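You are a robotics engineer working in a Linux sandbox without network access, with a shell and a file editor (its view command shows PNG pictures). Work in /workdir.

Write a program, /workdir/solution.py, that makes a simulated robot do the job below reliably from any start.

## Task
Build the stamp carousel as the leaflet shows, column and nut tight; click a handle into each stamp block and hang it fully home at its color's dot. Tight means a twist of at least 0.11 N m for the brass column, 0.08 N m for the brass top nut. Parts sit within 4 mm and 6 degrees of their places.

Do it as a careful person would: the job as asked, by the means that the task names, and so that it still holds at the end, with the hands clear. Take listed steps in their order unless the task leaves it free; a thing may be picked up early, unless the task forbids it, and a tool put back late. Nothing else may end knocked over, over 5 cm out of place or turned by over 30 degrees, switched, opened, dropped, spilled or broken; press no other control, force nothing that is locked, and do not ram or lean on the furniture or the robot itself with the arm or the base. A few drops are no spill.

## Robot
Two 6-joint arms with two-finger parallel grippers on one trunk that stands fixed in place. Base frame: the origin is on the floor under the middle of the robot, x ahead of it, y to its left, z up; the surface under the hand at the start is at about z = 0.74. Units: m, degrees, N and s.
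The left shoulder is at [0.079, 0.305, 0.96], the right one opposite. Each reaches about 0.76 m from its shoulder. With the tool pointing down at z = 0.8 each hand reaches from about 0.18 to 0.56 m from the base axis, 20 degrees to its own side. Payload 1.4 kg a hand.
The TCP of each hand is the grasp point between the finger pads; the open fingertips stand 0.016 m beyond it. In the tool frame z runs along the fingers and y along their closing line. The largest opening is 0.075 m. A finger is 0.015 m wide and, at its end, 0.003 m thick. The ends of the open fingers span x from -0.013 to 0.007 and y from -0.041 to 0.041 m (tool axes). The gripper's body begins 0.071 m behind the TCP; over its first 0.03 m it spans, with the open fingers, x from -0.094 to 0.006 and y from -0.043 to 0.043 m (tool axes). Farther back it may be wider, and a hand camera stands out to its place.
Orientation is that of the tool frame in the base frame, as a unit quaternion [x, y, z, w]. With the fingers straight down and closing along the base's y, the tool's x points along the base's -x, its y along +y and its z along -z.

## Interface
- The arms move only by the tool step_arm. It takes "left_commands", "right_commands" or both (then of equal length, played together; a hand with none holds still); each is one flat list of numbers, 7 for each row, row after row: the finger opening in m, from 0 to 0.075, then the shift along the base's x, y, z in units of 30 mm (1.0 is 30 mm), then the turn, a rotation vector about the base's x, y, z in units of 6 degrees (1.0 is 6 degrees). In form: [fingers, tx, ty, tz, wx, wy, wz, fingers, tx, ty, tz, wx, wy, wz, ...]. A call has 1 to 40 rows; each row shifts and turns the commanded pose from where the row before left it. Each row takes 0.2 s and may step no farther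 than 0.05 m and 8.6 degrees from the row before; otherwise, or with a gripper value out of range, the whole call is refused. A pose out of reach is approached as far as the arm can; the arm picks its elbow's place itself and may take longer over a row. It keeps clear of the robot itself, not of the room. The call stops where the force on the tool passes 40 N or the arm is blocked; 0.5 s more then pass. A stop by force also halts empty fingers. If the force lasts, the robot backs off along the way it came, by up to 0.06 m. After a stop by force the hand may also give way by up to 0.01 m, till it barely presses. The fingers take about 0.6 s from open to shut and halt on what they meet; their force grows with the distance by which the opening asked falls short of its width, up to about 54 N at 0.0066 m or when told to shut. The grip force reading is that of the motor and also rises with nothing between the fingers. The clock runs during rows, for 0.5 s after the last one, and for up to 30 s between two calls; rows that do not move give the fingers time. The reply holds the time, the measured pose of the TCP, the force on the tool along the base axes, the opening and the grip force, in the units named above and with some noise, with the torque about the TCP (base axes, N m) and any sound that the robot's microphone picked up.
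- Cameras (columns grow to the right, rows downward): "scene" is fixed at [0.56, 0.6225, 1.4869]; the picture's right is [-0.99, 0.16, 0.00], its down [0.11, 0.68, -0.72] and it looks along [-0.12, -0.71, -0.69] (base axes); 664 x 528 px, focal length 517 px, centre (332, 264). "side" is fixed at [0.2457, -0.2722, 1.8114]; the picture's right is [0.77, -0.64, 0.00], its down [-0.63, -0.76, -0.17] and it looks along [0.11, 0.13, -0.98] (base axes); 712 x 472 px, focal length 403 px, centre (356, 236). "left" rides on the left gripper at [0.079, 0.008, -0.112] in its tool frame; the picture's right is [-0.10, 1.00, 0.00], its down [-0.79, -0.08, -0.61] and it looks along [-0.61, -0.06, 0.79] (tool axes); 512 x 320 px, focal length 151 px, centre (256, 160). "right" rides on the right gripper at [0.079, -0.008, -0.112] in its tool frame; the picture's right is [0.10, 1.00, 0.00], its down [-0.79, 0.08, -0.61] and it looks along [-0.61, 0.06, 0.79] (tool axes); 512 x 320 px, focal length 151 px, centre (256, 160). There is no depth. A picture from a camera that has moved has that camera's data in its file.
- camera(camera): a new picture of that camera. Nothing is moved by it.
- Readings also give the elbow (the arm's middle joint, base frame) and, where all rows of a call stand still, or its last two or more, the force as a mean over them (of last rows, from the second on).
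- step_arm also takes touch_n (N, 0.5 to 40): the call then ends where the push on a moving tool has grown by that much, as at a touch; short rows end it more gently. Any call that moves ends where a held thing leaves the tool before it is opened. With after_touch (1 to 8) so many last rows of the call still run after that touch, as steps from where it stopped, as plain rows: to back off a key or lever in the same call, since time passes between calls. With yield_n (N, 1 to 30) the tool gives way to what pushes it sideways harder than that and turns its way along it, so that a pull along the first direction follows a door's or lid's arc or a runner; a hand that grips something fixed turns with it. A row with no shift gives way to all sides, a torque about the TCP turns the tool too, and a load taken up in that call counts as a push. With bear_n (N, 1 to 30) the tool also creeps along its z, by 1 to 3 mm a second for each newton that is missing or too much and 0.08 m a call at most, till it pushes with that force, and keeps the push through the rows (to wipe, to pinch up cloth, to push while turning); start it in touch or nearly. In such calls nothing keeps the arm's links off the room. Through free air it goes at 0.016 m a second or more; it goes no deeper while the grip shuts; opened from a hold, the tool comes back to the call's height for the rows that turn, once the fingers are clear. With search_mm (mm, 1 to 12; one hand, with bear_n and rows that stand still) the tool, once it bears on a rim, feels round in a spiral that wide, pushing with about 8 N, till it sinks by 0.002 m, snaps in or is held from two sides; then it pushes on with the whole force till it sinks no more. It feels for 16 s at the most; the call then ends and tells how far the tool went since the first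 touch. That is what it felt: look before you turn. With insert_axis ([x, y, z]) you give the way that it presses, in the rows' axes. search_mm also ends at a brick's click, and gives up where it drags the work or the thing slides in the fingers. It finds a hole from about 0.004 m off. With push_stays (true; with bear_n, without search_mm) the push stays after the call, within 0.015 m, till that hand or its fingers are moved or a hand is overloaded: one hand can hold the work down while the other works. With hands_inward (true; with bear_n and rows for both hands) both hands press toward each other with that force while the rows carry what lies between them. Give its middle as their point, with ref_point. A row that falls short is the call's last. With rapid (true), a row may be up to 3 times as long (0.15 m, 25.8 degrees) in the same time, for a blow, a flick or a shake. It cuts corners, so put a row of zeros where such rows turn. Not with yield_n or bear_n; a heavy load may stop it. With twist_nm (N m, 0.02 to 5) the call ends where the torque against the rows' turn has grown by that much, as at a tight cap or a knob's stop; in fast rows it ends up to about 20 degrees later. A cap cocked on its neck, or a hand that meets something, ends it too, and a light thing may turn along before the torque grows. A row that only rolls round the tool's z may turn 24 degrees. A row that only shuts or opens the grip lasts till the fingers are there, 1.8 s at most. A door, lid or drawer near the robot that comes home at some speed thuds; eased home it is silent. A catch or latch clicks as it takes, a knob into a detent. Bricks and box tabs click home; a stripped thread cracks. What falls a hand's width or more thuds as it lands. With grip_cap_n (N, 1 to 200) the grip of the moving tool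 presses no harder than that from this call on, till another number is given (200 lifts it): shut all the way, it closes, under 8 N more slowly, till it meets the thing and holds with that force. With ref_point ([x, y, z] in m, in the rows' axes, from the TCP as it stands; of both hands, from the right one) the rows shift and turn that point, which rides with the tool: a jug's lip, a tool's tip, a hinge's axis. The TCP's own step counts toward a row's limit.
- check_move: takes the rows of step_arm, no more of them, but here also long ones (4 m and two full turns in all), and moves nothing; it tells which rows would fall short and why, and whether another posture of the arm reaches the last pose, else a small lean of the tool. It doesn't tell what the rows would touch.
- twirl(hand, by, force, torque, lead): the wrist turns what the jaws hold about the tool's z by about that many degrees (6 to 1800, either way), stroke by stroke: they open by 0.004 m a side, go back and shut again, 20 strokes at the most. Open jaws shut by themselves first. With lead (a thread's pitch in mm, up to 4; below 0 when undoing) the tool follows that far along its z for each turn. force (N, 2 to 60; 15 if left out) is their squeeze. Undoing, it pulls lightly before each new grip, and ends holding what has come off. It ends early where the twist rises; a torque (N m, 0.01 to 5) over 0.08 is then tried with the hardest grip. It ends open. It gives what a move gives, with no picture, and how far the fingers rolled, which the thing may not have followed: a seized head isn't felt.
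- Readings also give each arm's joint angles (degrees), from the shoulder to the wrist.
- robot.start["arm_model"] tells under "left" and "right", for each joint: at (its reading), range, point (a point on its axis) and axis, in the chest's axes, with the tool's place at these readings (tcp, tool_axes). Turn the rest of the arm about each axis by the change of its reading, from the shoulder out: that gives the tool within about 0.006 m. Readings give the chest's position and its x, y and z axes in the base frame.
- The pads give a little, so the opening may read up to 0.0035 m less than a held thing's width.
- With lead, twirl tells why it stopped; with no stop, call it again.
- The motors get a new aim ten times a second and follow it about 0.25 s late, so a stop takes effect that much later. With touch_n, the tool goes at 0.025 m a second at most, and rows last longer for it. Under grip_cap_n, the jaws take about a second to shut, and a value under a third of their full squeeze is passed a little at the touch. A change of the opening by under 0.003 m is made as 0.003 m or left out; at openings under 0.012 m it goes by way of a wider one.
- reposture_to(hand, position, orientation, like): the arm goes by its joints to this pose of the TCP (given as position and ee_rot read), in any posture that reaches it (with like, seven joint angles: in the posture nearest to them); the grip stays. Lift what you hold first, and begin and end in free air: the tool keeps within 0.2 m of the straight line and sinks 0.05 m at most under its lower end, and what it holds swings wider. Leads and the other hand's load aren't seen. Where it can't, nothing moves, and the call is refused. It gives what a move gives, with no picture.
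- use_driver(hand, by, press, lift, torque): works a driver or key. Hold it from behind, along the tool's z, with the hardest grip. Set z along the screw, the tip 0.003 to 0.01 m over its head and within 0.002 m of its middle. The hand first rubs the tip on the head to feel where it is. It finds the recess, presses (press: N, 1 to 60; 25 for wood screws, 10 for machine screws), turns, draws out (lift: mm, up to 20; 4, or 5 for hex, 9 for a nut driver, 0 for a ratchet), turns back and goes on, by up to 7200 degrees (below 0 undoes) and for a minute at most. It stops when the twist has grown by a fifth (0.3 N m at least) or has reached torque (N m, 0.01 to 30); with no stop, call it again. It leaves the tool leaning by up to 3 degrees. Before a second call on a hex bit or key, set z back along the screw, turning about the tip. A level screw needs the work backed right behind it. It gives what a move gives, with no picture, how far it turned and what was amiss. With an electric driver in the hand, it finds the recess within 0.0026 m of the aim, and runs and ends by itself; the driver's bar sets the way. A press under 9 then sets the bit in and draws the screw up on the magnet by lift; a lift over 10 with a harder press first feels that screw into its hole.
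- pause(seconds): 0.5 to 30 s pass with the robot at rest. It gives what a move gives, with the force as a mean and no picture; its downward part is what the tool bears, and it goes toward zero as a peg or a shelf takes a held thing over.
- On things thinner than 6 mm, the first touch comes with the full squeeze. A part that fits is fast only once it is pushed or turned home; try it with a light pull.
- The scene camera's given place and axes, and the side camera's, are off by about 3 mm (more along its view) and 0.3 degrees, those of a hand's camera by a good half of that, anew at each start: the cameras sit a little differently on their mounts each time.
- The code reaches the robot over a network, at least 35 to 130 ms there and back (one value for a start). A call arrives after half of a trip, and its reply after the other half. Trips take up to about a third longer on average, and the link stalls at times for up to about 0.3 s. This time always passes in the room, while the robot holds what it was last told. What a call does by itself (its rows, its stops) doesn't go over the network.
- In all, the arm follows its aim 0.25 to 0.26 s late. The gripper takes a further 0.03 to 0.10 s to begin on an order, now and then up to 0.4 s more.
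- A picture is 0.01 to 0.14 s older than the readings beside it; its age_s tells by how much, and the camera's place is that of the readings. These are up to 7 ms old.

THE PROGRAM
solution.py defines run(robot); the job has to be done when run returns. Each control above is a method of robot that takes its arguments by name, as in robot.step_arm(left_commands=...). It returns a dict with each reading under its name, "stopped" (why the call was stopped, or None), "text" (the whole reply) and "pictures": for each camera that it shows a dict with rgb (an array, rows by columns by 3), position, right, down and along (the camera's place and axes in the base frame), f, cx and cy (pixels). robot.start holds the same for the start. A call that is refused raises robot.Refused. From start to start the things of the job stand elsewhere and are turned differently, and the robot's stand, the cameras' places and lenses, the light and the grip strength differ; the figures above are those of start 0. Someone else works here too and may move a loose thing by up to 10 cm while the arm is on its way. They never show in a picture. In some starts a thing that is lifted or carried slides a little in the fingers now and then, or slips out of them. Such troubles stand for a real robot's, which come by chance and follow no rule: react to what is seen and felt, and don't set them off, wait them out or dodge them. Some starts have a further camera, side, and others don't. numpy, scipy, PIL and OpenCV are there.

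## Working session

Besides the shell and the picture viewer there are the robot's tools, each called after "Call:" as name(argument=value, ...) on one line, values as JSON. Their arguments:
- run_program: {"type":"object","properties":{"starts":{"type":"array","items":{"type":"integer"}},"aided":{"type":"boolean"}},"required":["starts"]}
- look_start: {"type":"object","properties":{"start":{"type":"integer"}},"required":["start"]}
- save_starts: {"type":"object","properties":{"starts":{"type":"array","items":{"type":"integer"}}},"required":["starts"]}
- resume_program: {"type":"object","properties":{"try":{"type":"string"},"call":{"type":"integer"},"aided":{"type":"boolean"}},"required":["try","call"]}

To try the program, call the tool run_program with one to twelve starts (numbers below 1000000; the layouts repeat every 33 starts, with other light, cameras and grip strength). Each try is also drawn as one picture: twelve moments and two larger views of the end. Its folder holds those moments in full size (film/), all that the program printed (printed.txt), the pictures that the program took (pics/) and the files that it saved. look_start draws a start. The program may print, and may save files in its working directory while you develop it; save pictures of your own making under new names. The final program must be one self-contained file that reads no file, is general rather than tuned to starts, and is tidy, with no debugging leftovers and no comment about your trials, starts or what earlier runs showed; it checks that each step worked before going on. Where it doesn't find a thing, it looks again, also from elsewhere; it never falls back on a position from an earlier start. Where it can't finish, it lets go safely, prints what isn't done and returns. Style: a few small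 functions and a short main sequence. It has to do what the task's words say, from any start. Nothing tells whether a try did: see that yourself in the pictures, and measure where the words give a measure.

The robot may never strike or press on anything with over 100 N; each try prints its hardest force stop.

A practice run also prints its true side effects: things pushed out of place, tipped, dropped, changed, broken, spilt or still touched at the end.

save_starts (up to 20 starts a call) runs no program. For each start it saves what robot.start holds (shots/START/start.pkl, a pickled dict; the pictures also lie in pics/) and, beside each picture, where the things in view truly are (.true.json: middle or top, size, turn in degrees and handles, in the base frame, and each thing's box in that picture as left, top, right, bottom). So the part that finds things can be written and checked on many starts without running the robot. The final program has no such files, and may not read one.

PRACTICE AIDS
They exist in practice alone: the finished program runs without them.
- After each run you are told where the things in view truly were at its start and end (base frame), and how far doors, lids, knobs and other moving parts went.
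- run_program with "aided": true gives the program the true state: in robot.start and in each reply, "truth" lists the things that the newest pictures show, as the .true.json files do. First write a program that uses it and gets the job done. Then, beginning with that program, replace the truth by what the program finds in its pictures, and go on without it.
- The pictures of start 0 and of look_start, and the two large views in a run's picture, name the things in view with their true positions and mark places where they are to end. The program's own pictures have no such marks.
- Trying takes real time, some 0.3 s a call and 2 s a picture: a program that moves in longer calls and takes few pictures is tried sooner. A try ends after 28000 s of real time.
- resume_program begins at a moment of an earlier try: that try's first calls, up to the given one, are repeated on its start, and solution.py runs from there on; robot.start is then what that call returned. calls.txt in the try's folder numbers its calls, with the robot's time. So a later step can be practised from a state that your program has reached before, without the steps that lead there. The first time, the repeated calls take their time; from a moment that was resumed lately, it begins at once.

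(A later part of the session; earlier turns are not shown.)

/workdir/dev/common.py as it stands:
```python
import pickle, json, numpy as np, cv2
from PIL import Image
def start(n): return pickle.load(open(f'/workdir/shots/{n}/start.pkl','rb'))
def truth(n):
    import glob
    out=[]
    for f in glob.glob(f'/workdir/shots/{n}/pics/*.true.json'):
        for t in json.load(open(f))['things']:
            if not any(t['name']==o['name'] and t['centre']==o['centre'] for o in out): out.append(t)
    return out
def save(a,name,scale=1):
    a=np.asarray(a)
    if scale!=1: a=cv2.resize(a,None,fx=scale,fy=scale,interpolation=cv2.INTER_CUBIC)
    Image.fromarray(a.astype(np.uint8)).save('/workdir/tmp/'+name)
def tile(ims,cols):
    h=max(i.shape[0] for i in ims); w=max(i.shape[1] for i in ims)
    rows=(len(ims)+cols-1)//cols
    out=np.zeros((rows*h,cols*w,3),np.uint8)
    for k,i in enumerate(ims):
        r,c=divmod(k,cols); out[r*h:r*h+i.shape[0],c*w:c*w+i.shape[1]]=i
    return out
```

View /workdir/tmp/a.png

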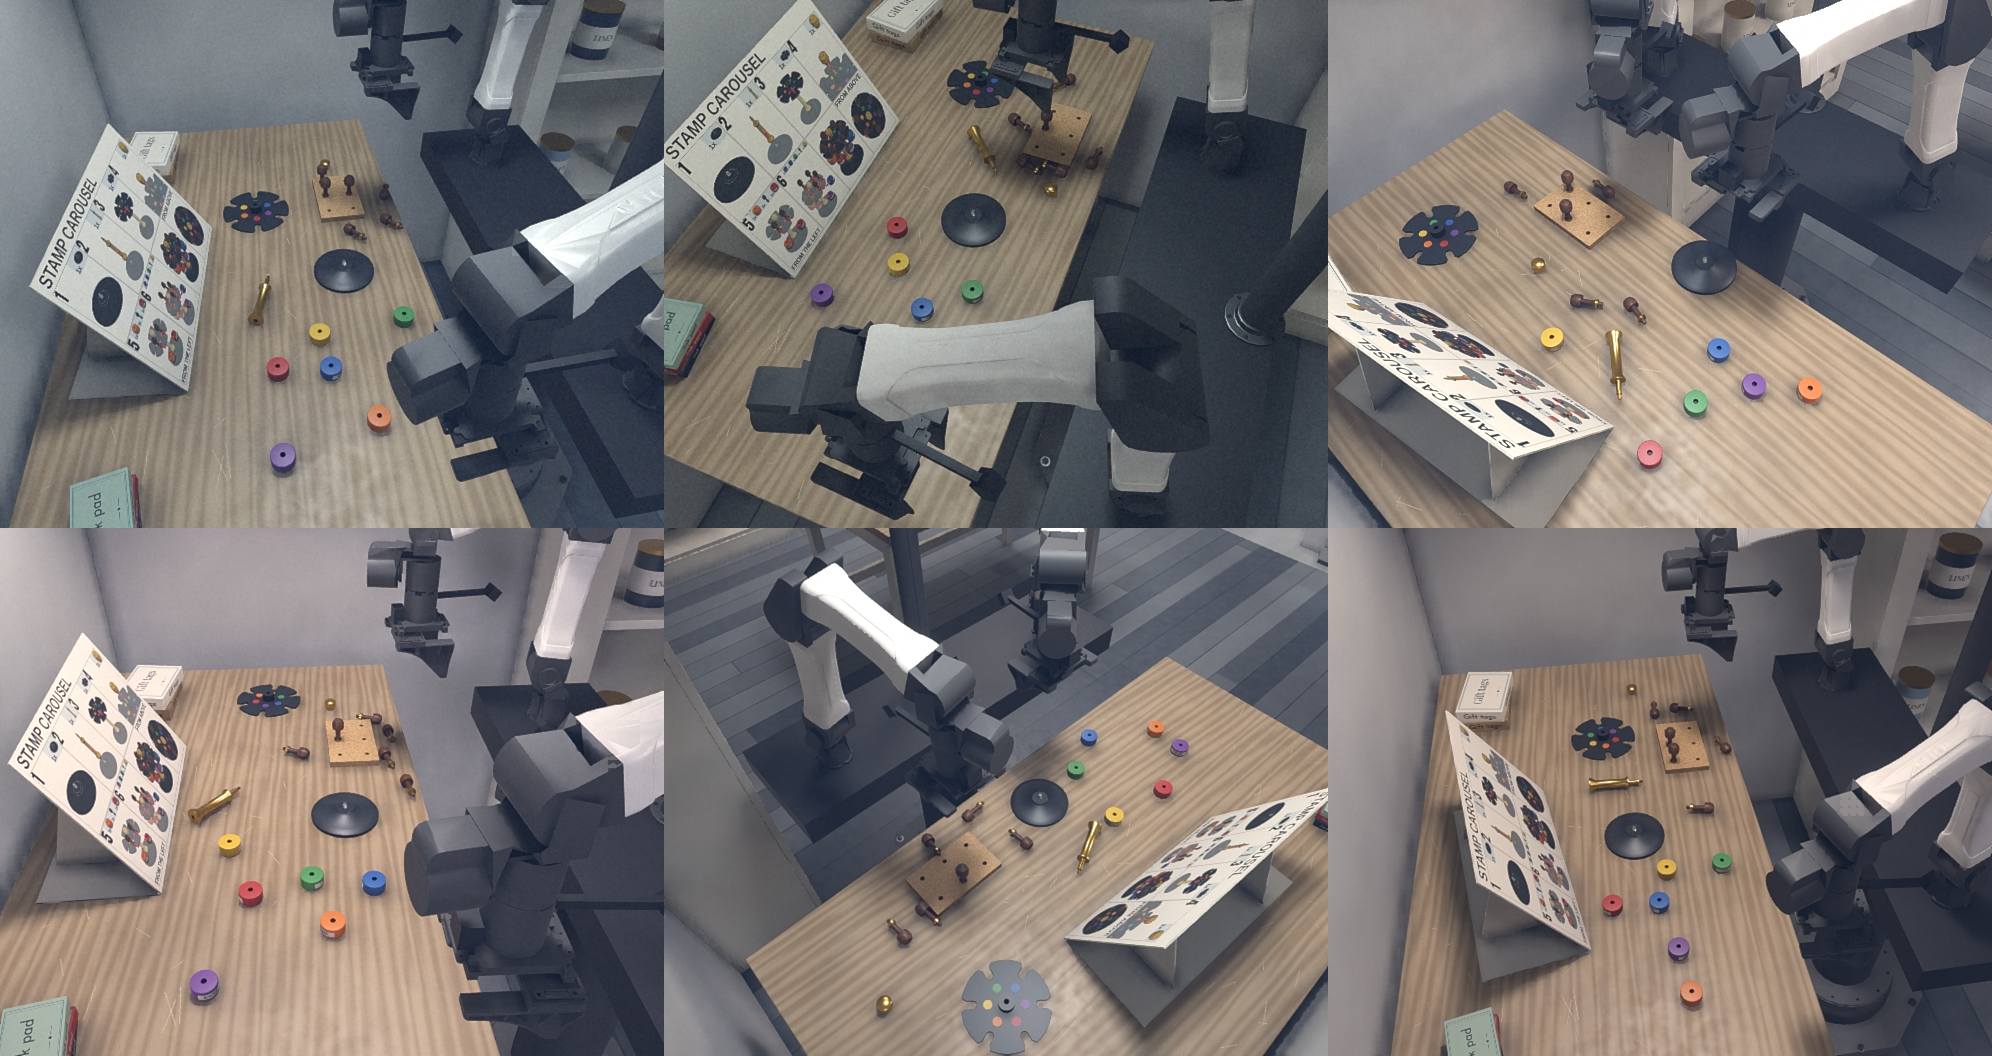

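```bash
cd /workdir/dev; python3 -c "
from common import *
save(tile([start(n)['pictures']['scene']['rgb'] for n in (6,10,27,30,33,34)],3),'a.png')
save(tile([start(n)['pictures']['side']['rgb'] for n in (1,2,3,4,5,6)],3),'b.png')
for n in range(40): print(n,np.round(start(n)['pictures']['side']['position'],2),start(n)['pictures']['side']['f'], start(n)['left_position'], start(n)['right_position'])
"
```

```text
0 [ 0.25 -0.27  1.81] 403.0 [0.3081, 0.3738, 0.9493] [0.2673, -0.2901, 1.0121]
1 [ 0.19 -0.41  1.8 ] 391.7 [0.3014, 0.3994, 0.9542] [0.3589, -0.2513, 0.9583]
2 [ 0.34 -0.36  1.79] 428.0 [0.3149, 0.1133, 0.9591] [0.306, -0.1322, 0.9586]
3 [ 0.17 -0.39  1.88] 489.3 [0.3159, 0.3473, 0.9562] [0.2664, -0.3534, 0.9575]
4 [ 0.02 -0.19  2.17] 648.4 [0.2707, 0.041, 1.0021] [0.3223, -0.2279, 0.9582]
5 [ 0.21 -0.27  1.83] 410.2 [0.2909, 0.4165, 0.9557] [0.3257, -0.2819, 1.001]
6 [ 0.85 -0.14  1.88] 528.0 [0.3043, 0.3888, 0.9553] [0.343, -0.2617, 1.0021]
7 [0.27 0.18 1.78] 523.4 [0.2717, -0.0237, 0.9603] [0.262, -0.2941, 0.9578]
8 [ 0.16 -0.05  2.19] 648.4 [0.2983, 0.4075, 0.9562] [0.2738, -0.1902, 1.0261]
9 [ 0.05 -0.21  2.2 ] 648.4 [0.3137, 0.3563, 0.9562] [0.2755, -0.3202, 0.9575]
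10 [0.54 0.28 1.85] 431.6 [0.2784, 0.2813, 0.9574] [0.2704, -0.0411, 0.9589]
11 [0.18 0.21 1.81] 469.9 [0.2732, 0.0247, 0.9592] [0.3135, -0.2761, 0.9582]
12 [ 0.05 -0.1   2.17] 648.4 [0.291, 0.4156, 0.9554] [0.2895, -0.1652, 0.9903]
13 [ 0.25 -0.19  1.87] 405.2 [0.2837, 0.429, 0.9563] [0.3339, -0.2098, 0.9585]
14 [ 0.22 -0.08  1.89] 576.0 [0.3146, 0.3529, 0.9563] [0.2844, -0.3801, 1.0263]
15 [ 0.18 -0.13  2.18] 648.4 [0.289, 0.4248, 0.9983] [0.3336, -0.2119, 0.9584]
16 [-0.43  1.45  2.28] 648.4 [0.3161, 0.3458, 0.9573] [0.3255, -0.3933, 0.9867]
17 [0.18 0.32 1.8 ] 502.4 [0.2821, 0.4298, 0.9543] [0.3213, -0.2286, 1.009]
18 [0.1  0.21 1.78] 539.7 [0.3101, 0.3674, 0.9831] [0.3174, -0.2827, 1.0156]
19 [0.18 0.18 1.83] 648.4 [0.2707, -0.0196, 0.9843] [0.2675, -0.2897, 0.9806]
20 [-0.68  0.92  1.79] 648.4 [0.3115, 0.1188, 0.9588] [0.3399, -0.2025, 0.9592]
21 [ 0.13 -0.38  2.22] 602.2 [0.3172, 0.3479, 0.9566] [0.3094, -0.3192, 1.0269]
22 [0.23 0.03 1.87] 648.4 [0.2971, 0.4067, 0.9558] [0.3404, -0.261, 0.9587]
23 [0.17 0.21 1.85] 476.5 [0.2952, 0.415, 0.9569] [0.3583, -0.2379, 0.9582]
24 [ 0.26 -0.42  1.86] 323.3 [0.3053, 0.3844, 0.956] [0.2902, -0.2668, 0.9788]
25 [-0.38  1.03  2.05] 648.4 [0.3168, 0.1116, 0.9596] [0.3112, -0.1191, 0.9594]
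26 [ 0.28 -0.06  1.82] 451.7 [0.2731, 0.0053, 0.9597] [0.2337, -0.3154, 1.0017]
27 [ 0.28 -0.2   1.86] 471.5 [0.2859, 0.4261, 0.9564] [0.3682, -0.2154, 0.9583]
28 [ 0.1  -0.26  2.19] 628.3 [0.2702, -0.0305, 0.9601] [0.3009, -0.3731, 0.9584]
29 [ 0.28 -0.19  1.89] 485.7 [0.2984, 0.4024, 0.9965] [0.2094, -0.5113, 0.9566]
30 [ 0.29 -0.29  2.2 ] 534.9 [0.2711, 0.0379, 0.9851] [0.2982, -0.2583, 0.9582]
31 [0.25 0.01 1.85] 505.7 [0.3128, 0.122, 0.9586] [0.2977, -0.1494, 0.9923]
32 [ 0.02 -0.06  2.19] 648.4 [0.3137, 0.3602, 0.957] [0.3495, -0.3404, 0.9583]
33 [ 0.53 -0.03  2.18] 589.8 [0.3076, 0.3733, 0.9525] [0.3066, -0.3216, 1.0289]
34 [ 0.03 -0.02  2.19] 648.4 [0.3001, 0.3989, 0.9829] [0.2519, -0.5903, 0.9593]
35 [ 0.26 -0.28  1.8 ] 498.5 [0.3217, 0.0918, 0.9596] [0.3082, -0.1273, 0.9588]
36 [ 0.07 -0.38  2.22] 648.4 [0.3157, 0.3472, 0.9563] [0.2941, -0.3189, 0.9916]
37 [0.2  0.77 1.3 ] 544.3 [0.2675, 0.0459, 1.0057] [0.3148, -0.2379, 0.958]
38 [ 0.18 -0.5   2.13] 525.2 [0.291, 0.4165, 0.9556] [0.3205, -0.2291, 0.9581]
39 [ 0.32 -0.18  1.94] 409.3 [0.3053, 0.3897, 0.9853] [0.2748, -0.2833, 0.9578]
```

View /workdir/tmp/a.png

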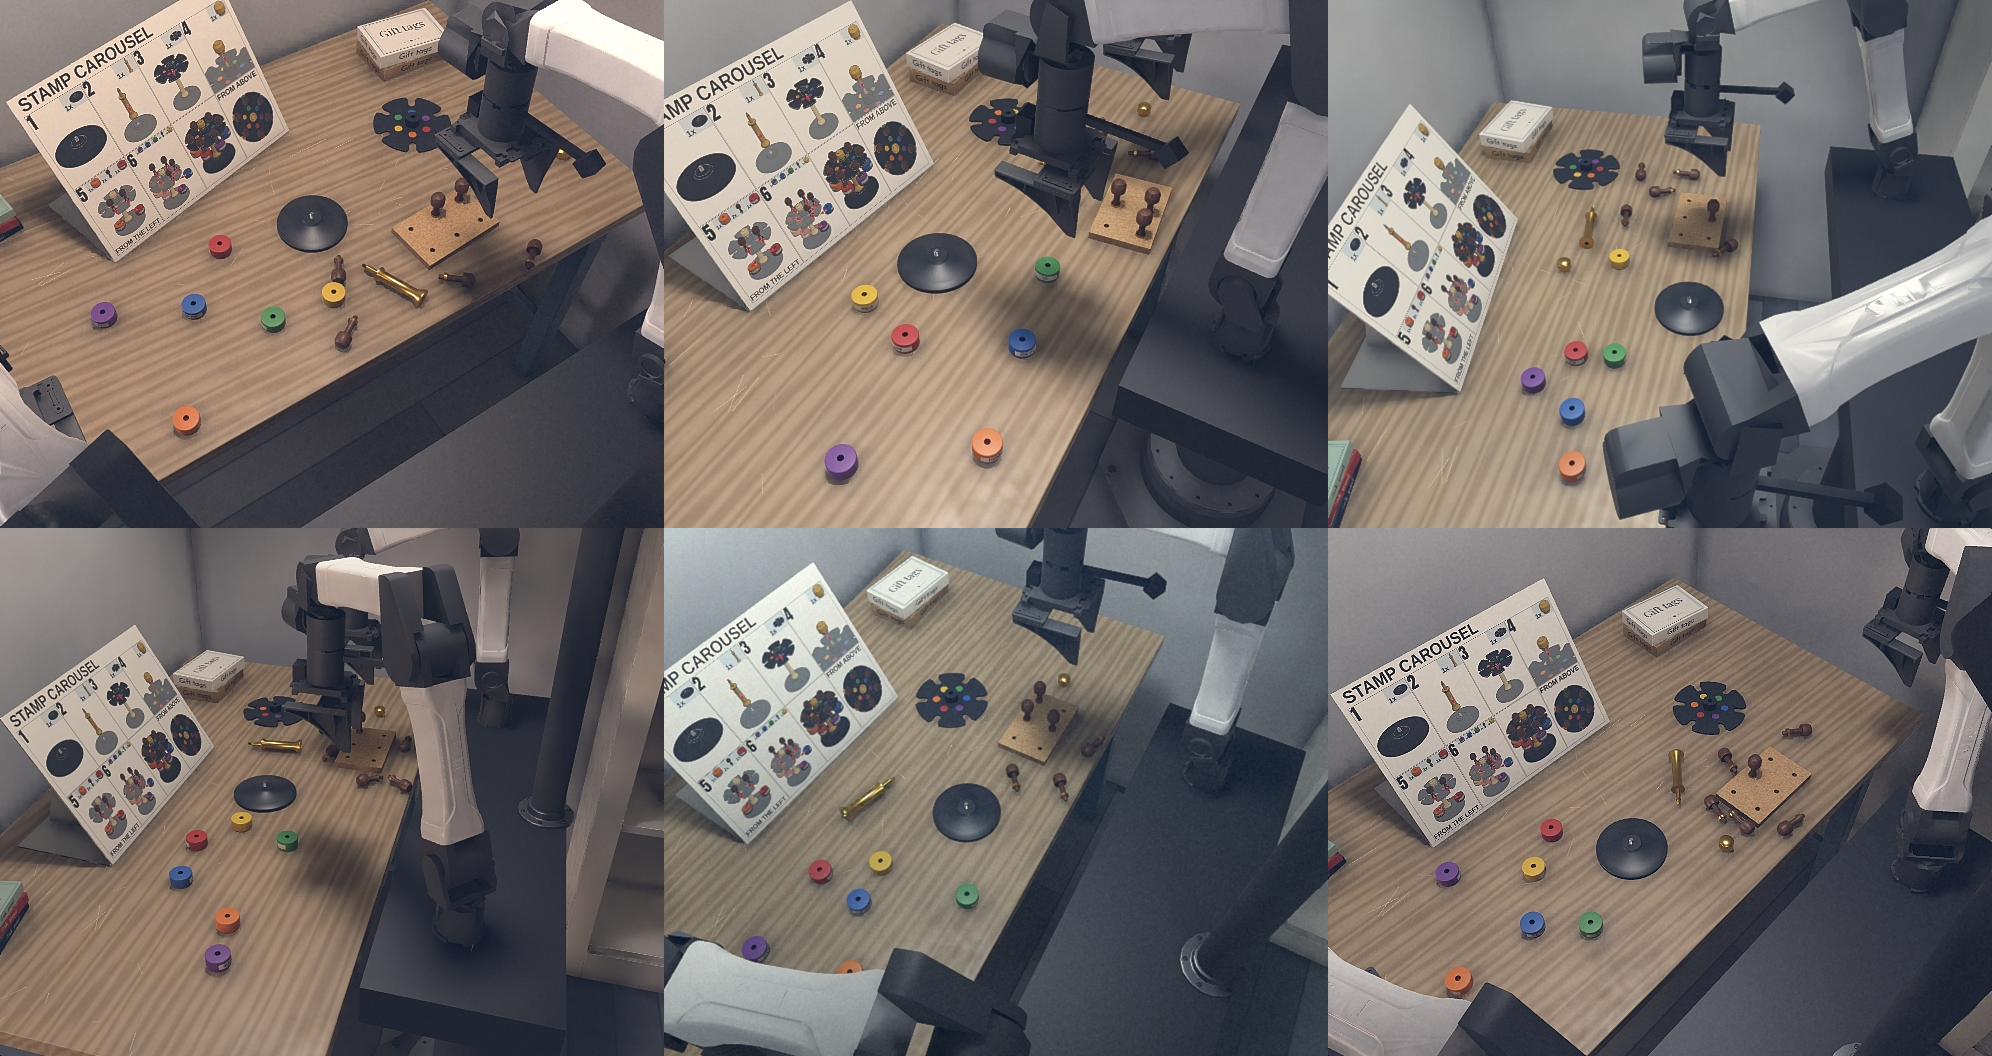

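View /workdir/tmp/b.png

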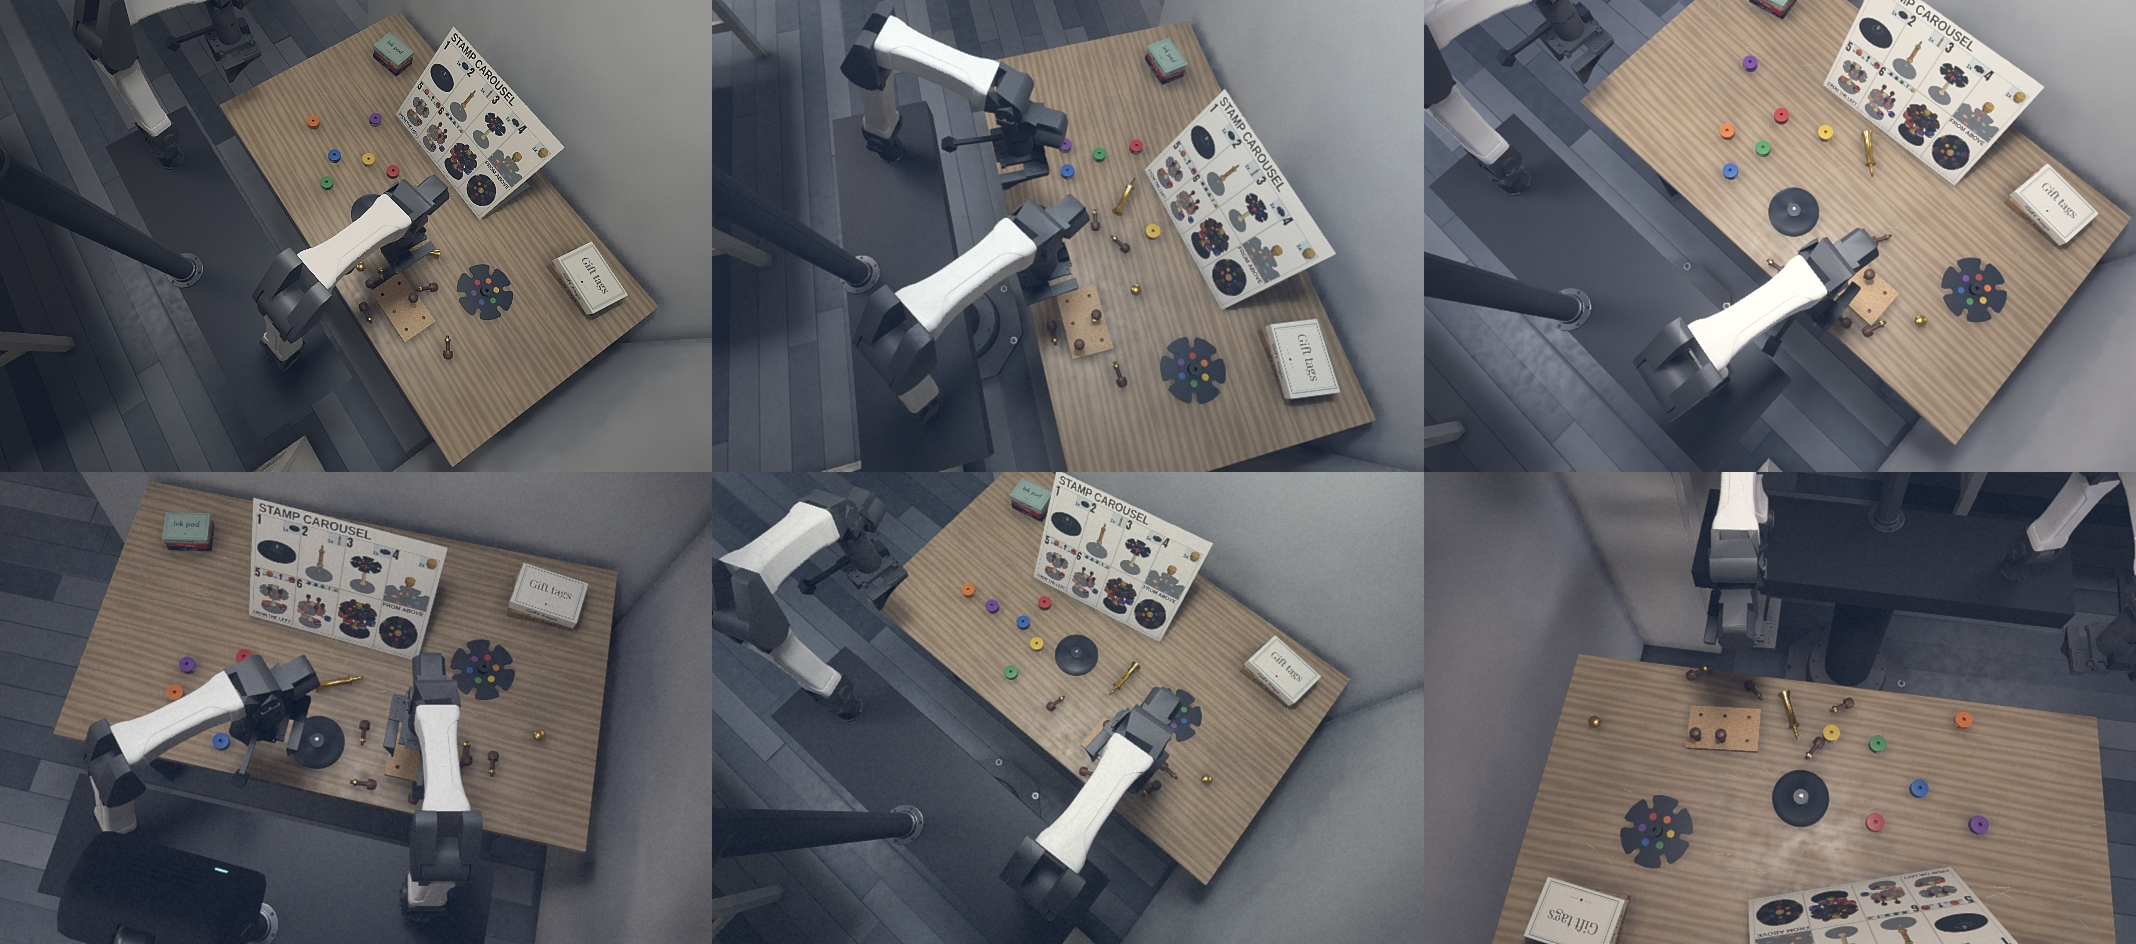

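```bash
cd /workdir/dev; python3 -c "
from common import *
ims=[]
for n,q in ((6,[(8,97),(238,-22),(288,132),(117,262)]),(10,[(-60,140),(216,1),(269,162),(88,308)]),(34,[(1,157),(217,50),(280,192),(115,313)])):
    im=start(n)['pictures']['scene']['rgb']
    H=cv2.getPerspectiveTransform(np.float32(q),np.float32([(0,0),(1000,0),(1000,700),(0,700)]))
    ims.append(cv2.warpPerspective(im,H,(1000,700),flags=cv2.INTER_LANCZOS4))
save(tile(ims,2),'a.png')
"
```

```text
(no output)
```

View /workdir/tmp/a.png

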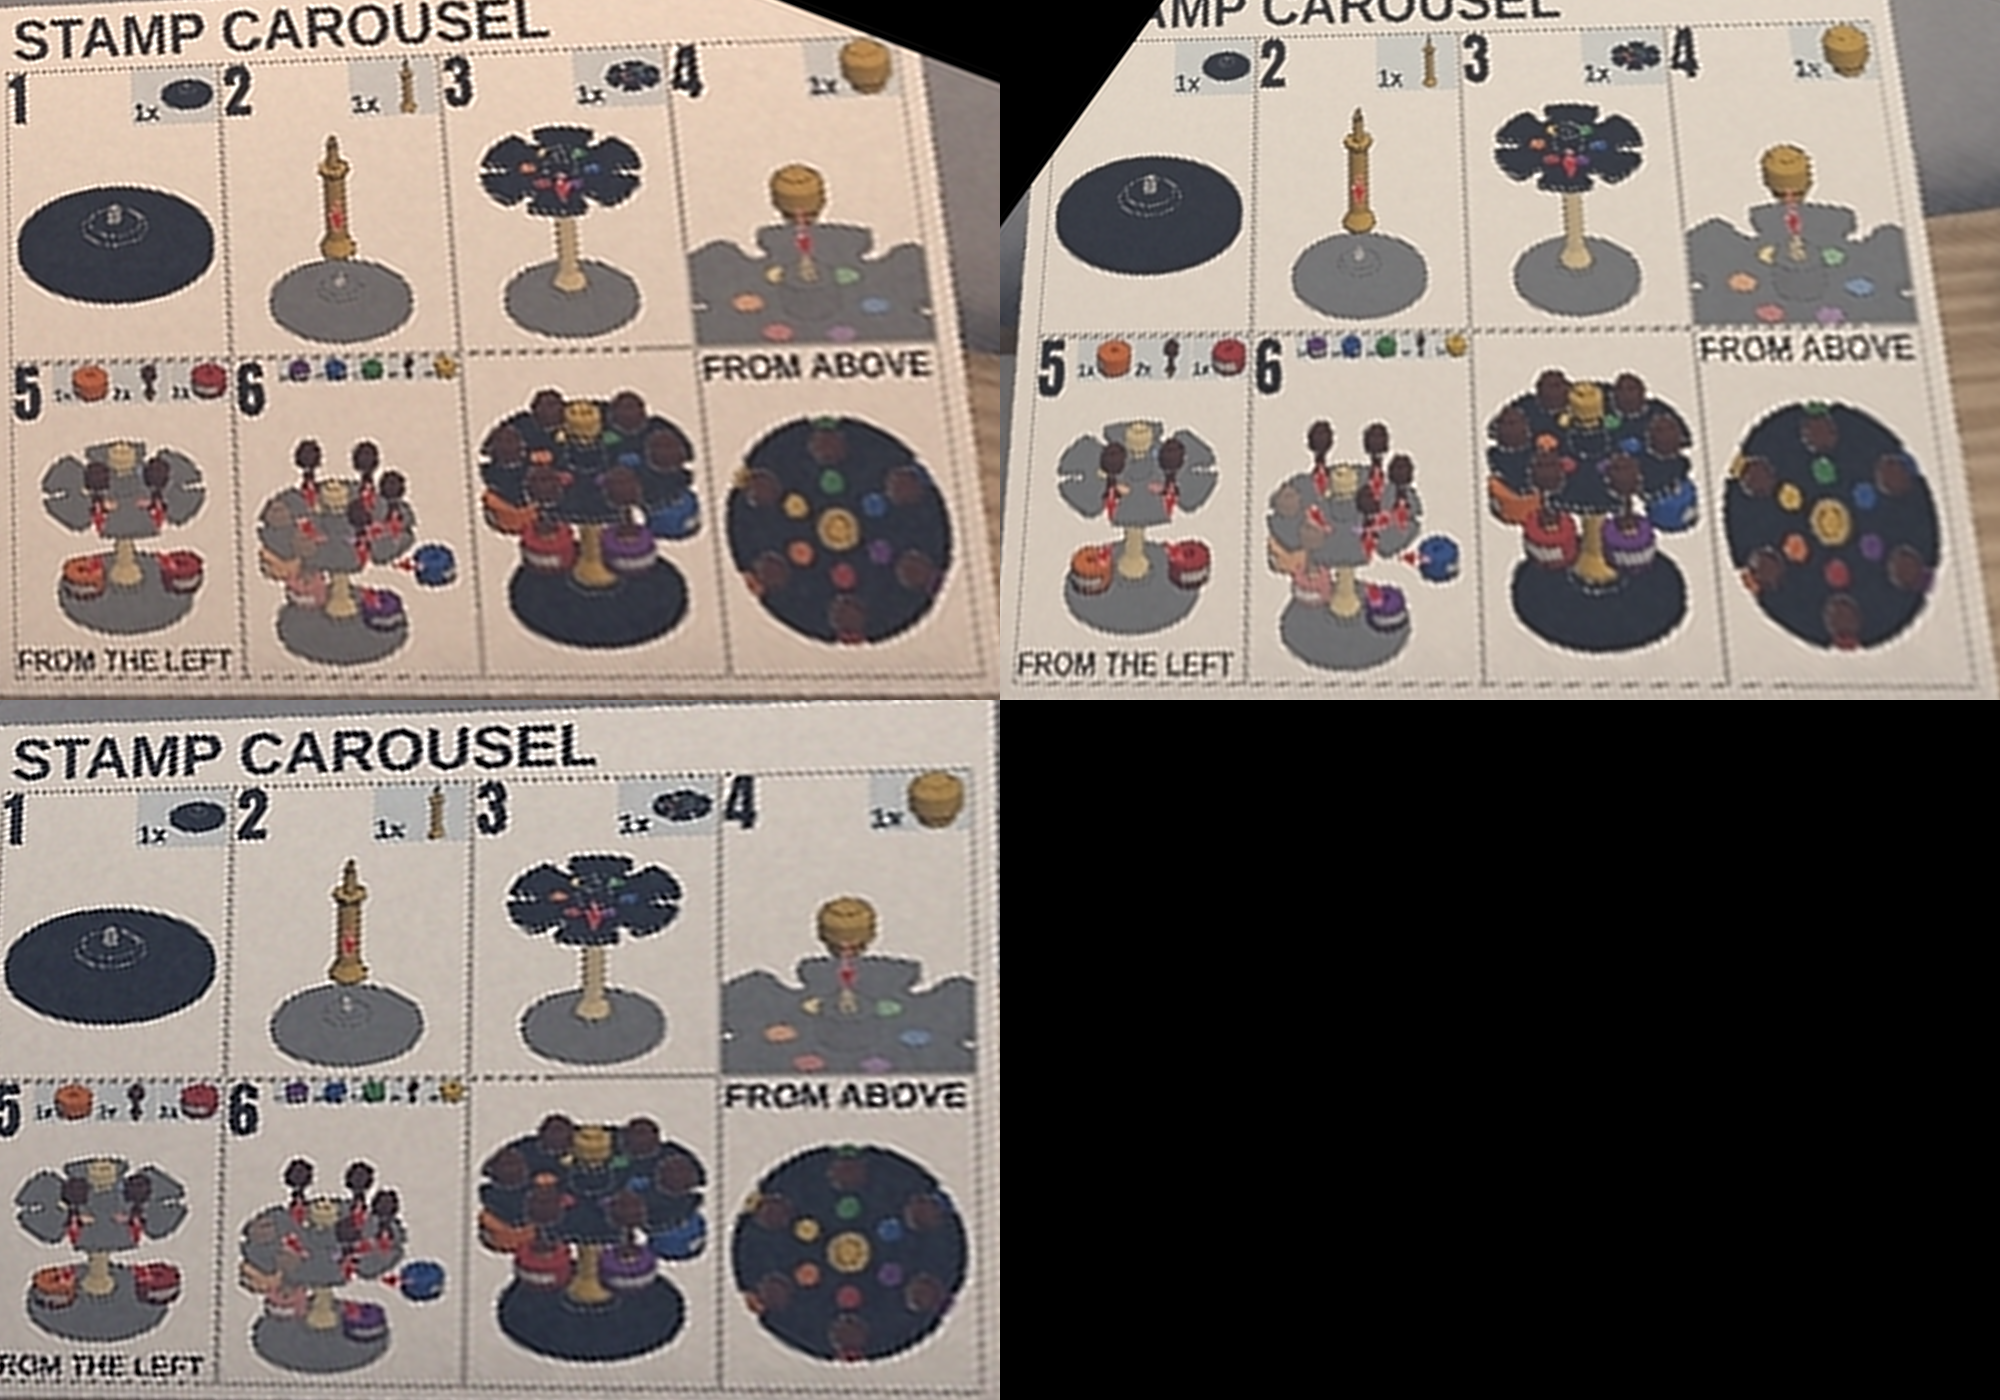

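```bash
cd /workdir/dev; cat > kin.py <<'E'
import numpy as np
from scipy.spatial.transform import Rotation as Rot
def rot(v): return Rot.from_rotvec(v).as_matrix()
class Arm:
    def __init__(s,m,chest):
        k=[0,1,3,4,5,6]
        s.at=np.array(m['at'])[k]; s.rng=np.array(m['range'])[k]
        s.pt=np.array(m['point'])[k]+chest; s.ax=np.array(m['axis'])[k]; s.ax/=np.linalg.norm(s.ax,axis=1)[:,None]
        s.tcp=np.array(m['tcp'])+chest; s.R=np.array(m['tool_axes']).T
    def fk(s,q,full=False):
        R=np.eye(3); t=np.zeros(3); P=[];A=[]
        for i in range(6):
            P.append(R@s.pt[i]+t); A.append(R@s.ax[i])
            r=rot(s.ax[i]*np.radians(q[i]-s.at[i]))
            t=R@(s.pt[i]-r@s.pt[i])+t; R=R@r
        p=R@s.tcp+t; R=R@s.R
        return (p,R,np.array(P),np.array(A)) if full else (p,R)
    def ik(s,p,R,q0=None,it=60):
        q=np.array(s.at if q0 is None else q0,float)
        for _ in range(it):
            a,B,P,A=s.fk(q,True)
            e=np.r_[p-a,0.2*Rot.from_matrix(R@B.T).as_rotvec()]
            if np.linalg.norm(e)<2e-4: break
            J=np.r_[np.cross(A,a-P).T,0.2*A.T]
            d=np.degrees(J.T@np.linalg.solve(J@J.T+1e-4*np.eye(6),e))
            d*=min(1,25/abs(d).max())
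            q=np.clip(q+d,s.rng[:,0],s.rng[:,1])
        return q,np.linalg.norm(e)
E
python3 -c "
from common import *; from kin import *
np.set_printoptions(precision=4,suppress=True)
s=start(0)
for h in ('left','right'):
    a=Arm(s['arm_model'][h],np.array(s['chest position']))
    for q in ([0,0,90,0,90,0],[0,0,90,88,90,0]):
        p,R,P,A=a.fk(q,True); print(h,q,p,R,P,A,sep='\n')
D=np.diag([-1.,1,-1])
for z in (0.755,0.8,0.87,0.95,1.0):
  for tilt in (-30,0,15,30,45,60,90):
    ok=[r for r in np.arange(0.1,0.85,0.01) if a.ik(np.array([0.06+r,-0.3,z]),rot([0,-np.radians(tilt),0])@D)[1]<1e-3]
    print(z,tilt,(round(min(ok),2),round(max(ok),2)) if ok else None)
"
```

```text
left
[0, 0, 90, 0, 90, 0]
[0.5654 0.3    1.2399]
[[ 0.0001  0.0001  1.    ]
 [ 0.0001  1.     -0.    ]
 [-1.      0.0001  0.    ]]
[[0.06   0.3    0.9189]
 [0.08   0.3    0.9598]
 [0.08   0.3    1.2238]
 [0.325  0.3    1.2839]
 [0.3991 0.3    1.3234]
 [0.4343 0.3    1.2838]]
[[ 0.      0.     -1.    ]
 [-0.      1.      0.    ]
 [-0.      1.     -0.    ]
 [-0.      1.     -0.    ]
 [-0.     -0.0001  1.    ]
 [-1.      0.     -0.    ]]
left
[0, 0, 90, 88, 90, 0]
[0.2894 0.3    1.0421]
[[-0.9994  0.0001  0.0349]
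 [ 0.      1.     -0.    ]
 [-0.0349 -0.0001 -0.9994]]
[[0.06   0.3    0.9189]
 [0.08   0.3    0.9598]
 [0.08   0.3    1.2238]
 [0.325  0.3    1.2839]
 [0.3671 0.3    1.2112]
 [0.3287 0.3    1.1746]]
[[ 0.      0.     -1.    ]
 [-0.      1.      0.    ]
 [-0.      1.     -0.    ]
 [-0.      1.     -0.    ]
 [ 0.9994 -0.0001  0.0349]
 [-0.0349  0.      0.9994]]
right
[0, 0, 90, 0, 90, 0]
[ 0.5653 -0.3     1.2398]
[[-0.      0.0001  1.    ]
 [ 0.0001  1.     -0.0001]
 [-1.      0.0001 -0.    ]]
[[ 0.06   -0.3     0.9189]
 [ 0.08   -0.3     0.9598]
 [ 0.08   -0.3     1.2238]
 [ 0.325  -0.3     1.2838]
 [ 0.399  -0.3     1.3232]
 [ 0.4343 -0.3     1.2838]]
[[ 0.      0.      1.    ]
 [ 0.0001  1.      0.    ]
 [ 0.0001  1.      0.    ]
 [ 0.0001  1.      0.    ]
 [-0.      0.     -1.    ]
 [ 1.     -0.0001 -0.    ]]
right
[0, 0, 90, 88, 90, 0]
[ 0.2895 -0.3     1.0421]
[[-0.9994  0.0002  0.0349]
 [ 0.0002  1.     -0.    ]
 [-0.0349 -0.     -0.9994]]
[[ 0.06   -0.3     0.9189]
 [ 0.08   -0.3     0.9598]
 [ 0.08   -0.3     1.2238]
 [ 0.325  -0.3     1.2838]
 [ 0.3671 -0.3     1.2112]
 [ 0.3289 -0.3     1.1745]]
[[ 0.      0.      1.    ]
 [ 0.0001  1.      0.    ]
 [ 0.0001  1.      0.    ]
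 [ 0.0001  1.      0.    ]
 [-0.9994  0.0001 -0.0349]
 [ 0.0349 -0.     -0.9994]]
0.755 -30 (np.float64(0.1), np.float64(0.35))
0.755 0 (np.float64(0.1), np.float64(0.49))
0.755 15 (np.float64(0.12), np.float64(0.55))
0.755 30 (np.float64(0.19), np.float64(0.61))
0.755 45 (np.float64(0.25), np.float64(0.67))
0.755 60 (np.float64(0.32), np.float64(0.72))
0.755 90 (np.float64(0.58), np.float64(0.75))
0.8 -30 (np.float64(0.1), np.float64(0.34))
0.8 0 (np.float64(0.1), np.float64(0.48))
0.8 15 (np.float64(0.1), np.float64(0.55))
0.8 30 (np.float64(0.15), np.float64(0.61))
0.8 45 (np.float64(0.24), np.float64(0.67))
0.8 60 (np.float64(0.3), np.float64(0.72))
0.8 90 (np.float64(0.56), np.float64(0.76))
0.87 -30 (np.float64(0.1), np.float64(0.29))
0.87 0 (np.float64(0.1), np.float64(0.46))
0.87 15 (np.float64(0.1), np.float64(0.53))
0.87 30 (np.float64(0.1), np.float64(0.6))
0.87 45 (np.float64(0.13), np.float64(0.66))
0.87 60 (np.float64(0.26), np.float64(0.71))
0.87 90 (np.float64(0.51), np.float64(0.77))
0.95 -30 (np.float64(0.1), np.float64(0.17))
0.95 0 (np.float64(0.1), np.float64(0.41))
0.95 15 (np.float64(0.1), np.float64(0.5))
0.95 30 (np.float64(0.1), np.float64(0.57))
0.95 45 (np.float64(0.1), np.float64(0.64))
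0.95 60 (np.float64(0.16), np.float64(0.7))
0.95 90 (np.float64(0.34), np.float64(0.77))
1.0 -30 None
1.0 0 (np.float64(0.1), np.float64(0.35))
1.0 15 (np.float64(0.1), np.float64(0.46))
1.0 30 (np.float64(0.1), np.float64(0.54))
1.0 45 (np.float64(0.1), np.float64(0.61))
1.0 60 (np.float64(0.11), np.float64(0.68))
1.0 90 (np.float64(0.24), np.float64(0.77))
```

```bash
cd /workdir/dev; cat >> common.py <<'E'
def project(pic,P):
    d=np.asarray(P,float)-pic['position']
    z=d@pic['along']
    return np.stack([pic['cx']+pic['f']*(d@pic['right'])/z,pic['cy']+pic['f']*(d@pic['down'])/z],-1)
def ortho(pic,z,x0,x1,y0,y1,res):
    xs=np.arange(x1,x0,-res); ys=np.arange(y1,y0,-res)
    X,Y=np.meshgrid(xs,ys,indexing='ij')
    uv=project(pic,np.stack([X,Y,np.full_like(X,z)],-1)).astype(np.float32)
    return cv2.remap(pic['rgb'],uv[...,0]-0.5,uv[...,1]-0.5,cv2.INTER_CUBIC)
E
python3 -c "
from common import *
ims=[]
for n in range(33):
    s=start(n); im=ortho(s['pictures']['side'],0.745,0.15,0.9,-0.8,0.6,0.003)
    f=lambda x,y:(int((0.6-y)/0.003),int((0.9-x)/0.003))
    for sy in (.3,-.3): cv2.circle(im,f(0.06,sy),int(0.47/0.003),(0,255,0),1); cv2.circle(im,f(0.06,sy),int(0.6/0.003),(255,255,0),1)
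    for t in truth(n):
        if 'handle' in t['name']: cv2.circle(im,f(*t['centre'][:2]),2,(0,255,255) if t['tilt'] else (255,0,255),-1)
    cv2.putText(im,str(n),(3,20),0,0.7,(255,255,255),2)
    ims.append(im)
save(tile(ims[:20],4),'a.png'); save(tile(ims[20:],4),'b.png')
"
```

```text
(no output)
```

View /workdir/tmp/a.png

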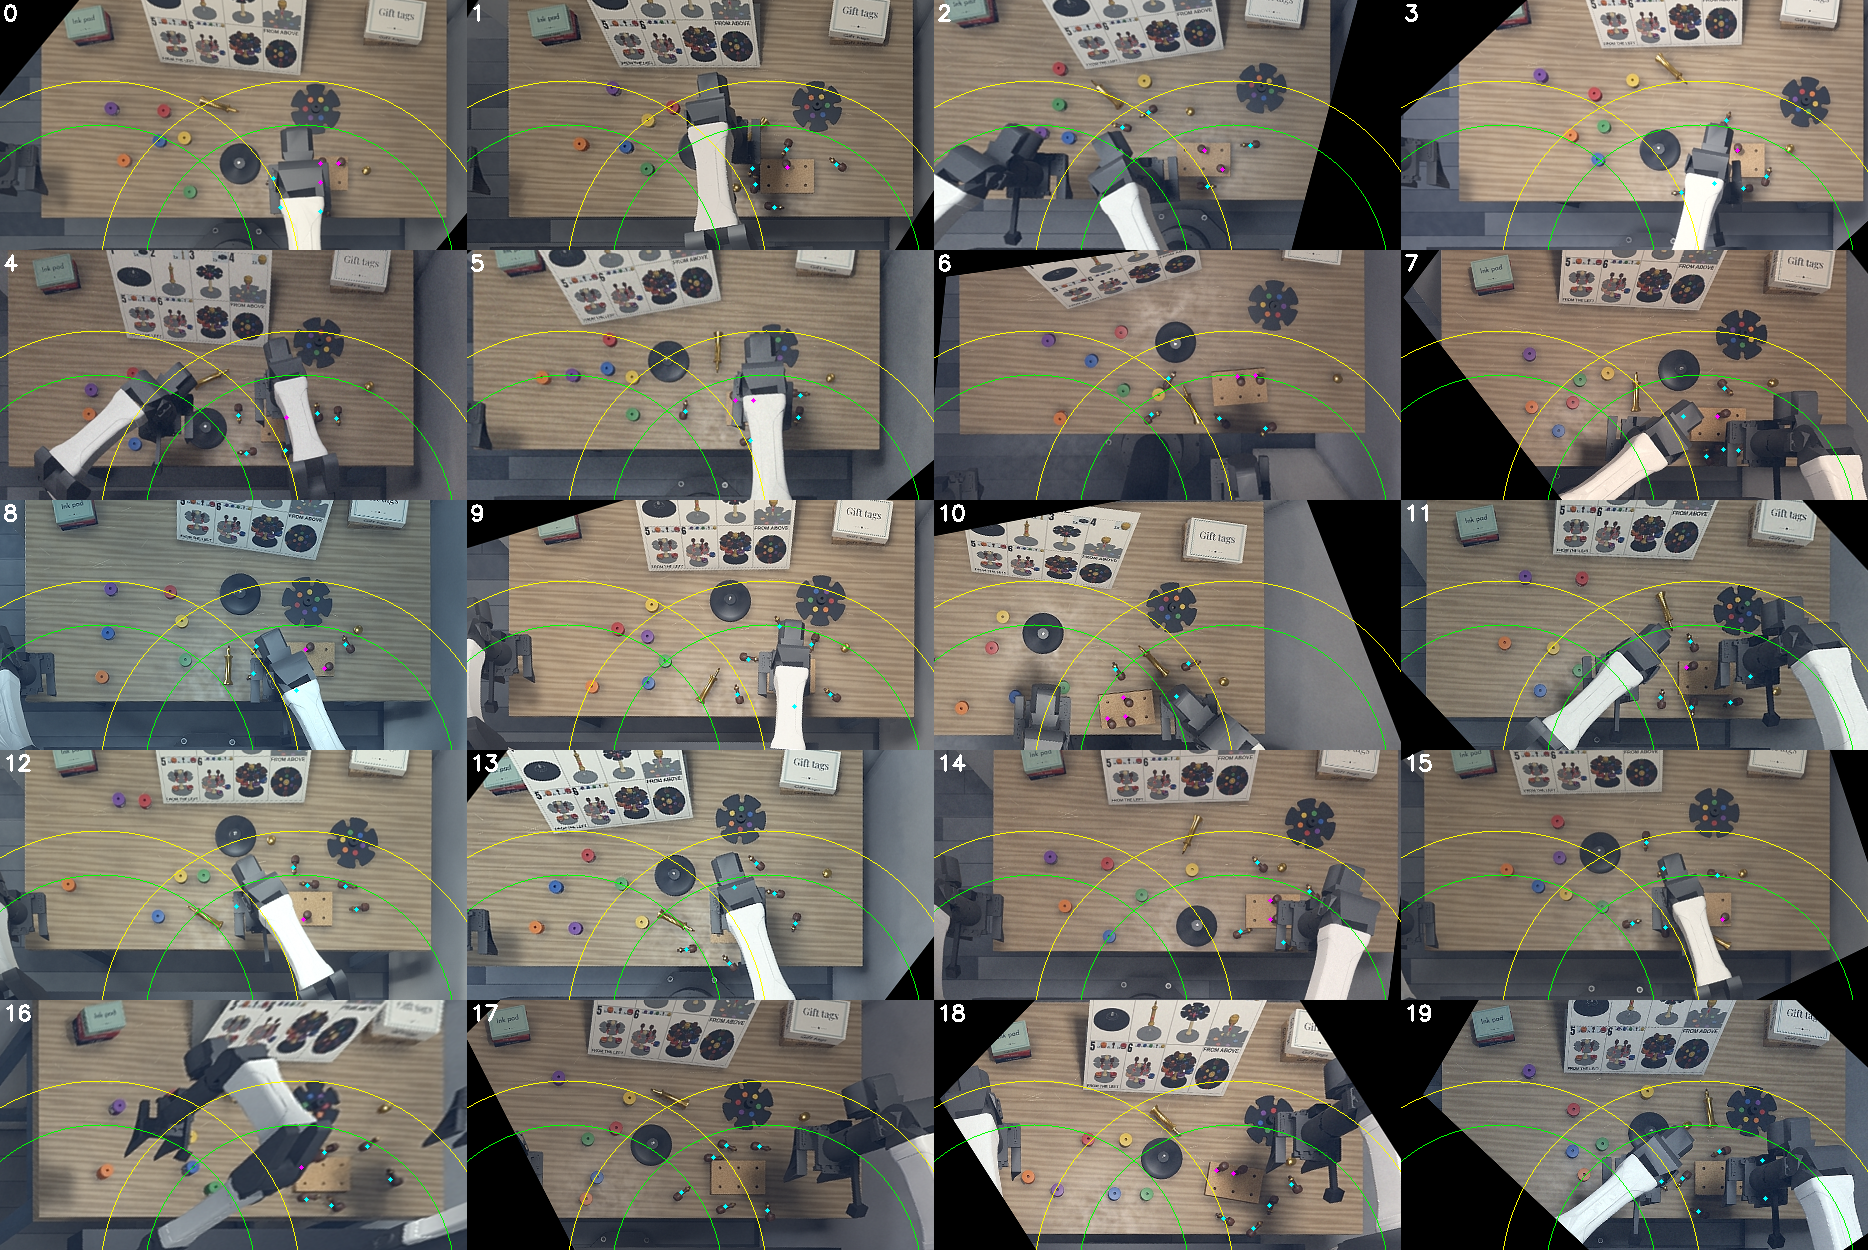

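```bash
cd /workdir; cat > dev/xbase.py <<'E'
import numpy as np, pickle, time
from scipy.spatial.transform import Rotation as Rot
np.set_printoptions(precision=4,suppress=True,linewidth=160)
def rot(v): return Rot.from_rotvec(v).as_matrix()
def rvec(R): return Rot.from_matrix(R).as_rotvec()
DOWN=np.diag([-1.,1,-1])
def ori(yaw=0,tilt=0,tdir=0):
    """tool down, turned by yaw, then leaning so that it points toward direction tdir"""
    a=np.radians(tdir)
    return rot(np.radians(tilt)*np.array([np.sin(a),-np.cos(a),0]))@rot([0,0,np.radians(yaw)])@DOWN
LOG=[]
class X:
    def __init__(s,robot):
        s.r=robot; s.last=robot.start; s.cmd={}; s.g={}
        for h in ('left','right'):
            s.cmd[h]=s.pose(h); s.g[h]=min(0.075,s.last[h+'_grip_width'])
        LOG.append(('start',{},robot.start))
    def pose(s,h): return np.array(s.last[h+'_position']),Rot.from_quat(s.last[h+'_ee_rot']).as_matrix()
    def call(s,name,tag='',**k):
        t=time.time()
        try: r=getattr(s.r,name)(**k)
        except s.r.Refused as e:
            print('REFUSED',name,e); return None
        if 'left_position' in r: s.last=r
        LOG.append((name,dict(k,tag=tag,cmd=dict(s.cmd)),r))
        return r
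    def move(s,h,p,R=None,g=None,v=0.03,w=7,hold=0,show=True,**k):
        p0,R0=s.cmd[h]; p=np.array(p,float)
        if R is None: R=R0
        if g is not None: s.g[h]=g
        d=p-p0; r=np.degrees(rvec(R@R0.T))
        n=int(max(1,np.ceil(np.linalg.norm(d)/v),np.ceil(np.linalg.norm(r)/w)))
        rows=[[s.g[h],*(d/n/0.03),*(r/n/6)]]*n+[[s.g[h],0,0,0,0,0,0]]*hold
        s.cmd[h]=(p,R)
        for i in range(0,len(rows),40):
            res=s.call('step_arm',**{h+'_commands':[float(x) for x in np.ravel(rows[i:i+40])]},**k)
        if show: s.show(h)
        return res
    def show(s,h,tag=''):
        a,B=s.pose(h); p,R=s.cmd[h]; L=s.last
        print(tag,f"t={L['time_s']:.1f}",h,'at',a,'err',np.round((a-p)*1000,1),np.round(np.degrees(rvec(B@R.T)),1),'F',L[h+'_ft_force'],'T',L[h+'_ft_torque'],'w',L[h+'_grip_width'],L[h+'_gripper_force'],'q',L[h+'_joint angles'],'stop',L['stopped'])
    def pic(s,c,tag=''): return s.call('camera',tag=tag,camera=c)
def dump(): pickle.dump(LOG,open('log.pkl','wb'))
E
cat > dev/x1.py <<'E'
def run(robot):
    x=X(robot)
    try:
        t=time.time(); r=x.move('right',[0.3,-0.3,0.95],ori()); print(time.time()-t, r.keys(), r['pictures'].keys()); print(r['text'])
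        t=time.time(); r=x.pic('right'); print(time.time()-t,r.keys()); print(r['text'])
        x.move('left',[0.2,0.45,0.98],ori(20))
        x.pic('scene'); x.pic('side')
        for p,R in [([0.40,-0.12,0.87],ori(20)),([0.40,-0.12,0.80],ori(20)),([0.40,-0.12,0.80],ori(80)),([0.40,-0.12,0.80],ori(-40)),
                    ([0.40,-0.12,0.82],ori(20,30,20)),([0.55,-0.09,0.80],ori(20,30,20)),([0.56,-0.08,0.79],ori(60,30,20)),
                    ([0.55,-0.345,0.80],ori(0,20,0)),([0.57,-0.345,0.785],ori(0,20,0)),([0.50,-0.345,0.78],ori(0,20,0)),([0.45,-0.345,0.86],ori(0,0,0)),
                    ([0.39,-0.495,0.86],ori(0)),([0.39,-0.495,0.785],ori(0)),([0.39,-0.495,0.86],ori(0)),([0.38,-0.39,0.84],ori(0)),
                    ([0.33,-0.23,0.84],ori(0)),([0.33,-0.22,0.79],ori(0)),([0.33,-0.22,0.79],ori(90)),([0.33,-0.22,0.79],ori(-90)),([0.33,-0.22,0.83],ori(0,30,90)),([0.33,-0.22,0.83],ori(0,30,-90)),
                    ([0.326,0.028,0.79],ori(50)),([0.326,0.028,0.9],ori(50))]:
            x.move('right',p,R); x.pic('right'); x.pic('scene')
        p,R=x.cmd['right']
        for d in ([0.002,0,0],[0.002,0,0],[0.002,0,0],[-0.002,0,0],[-0.002,0,0],[-0.002,0,0],[0,0,0.002],[0,0,0.002],[0,0,0.002],[0,0,-0.002],[0,0,-0.002],[0,0,-0.002],[0,0.002,0],[0,0.002,0],[0,-0.002,0],[0,-0.002,0]):
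            p=p+d; x.move('right',p,R)
        r=x.call('check_move',right_commands=[0.075,10,0,0,0,0,0]); print(r)
    finally: dump()
E
cat dev/xbase.py dev/x1.py > solution.py
```

```text
(no output)
```

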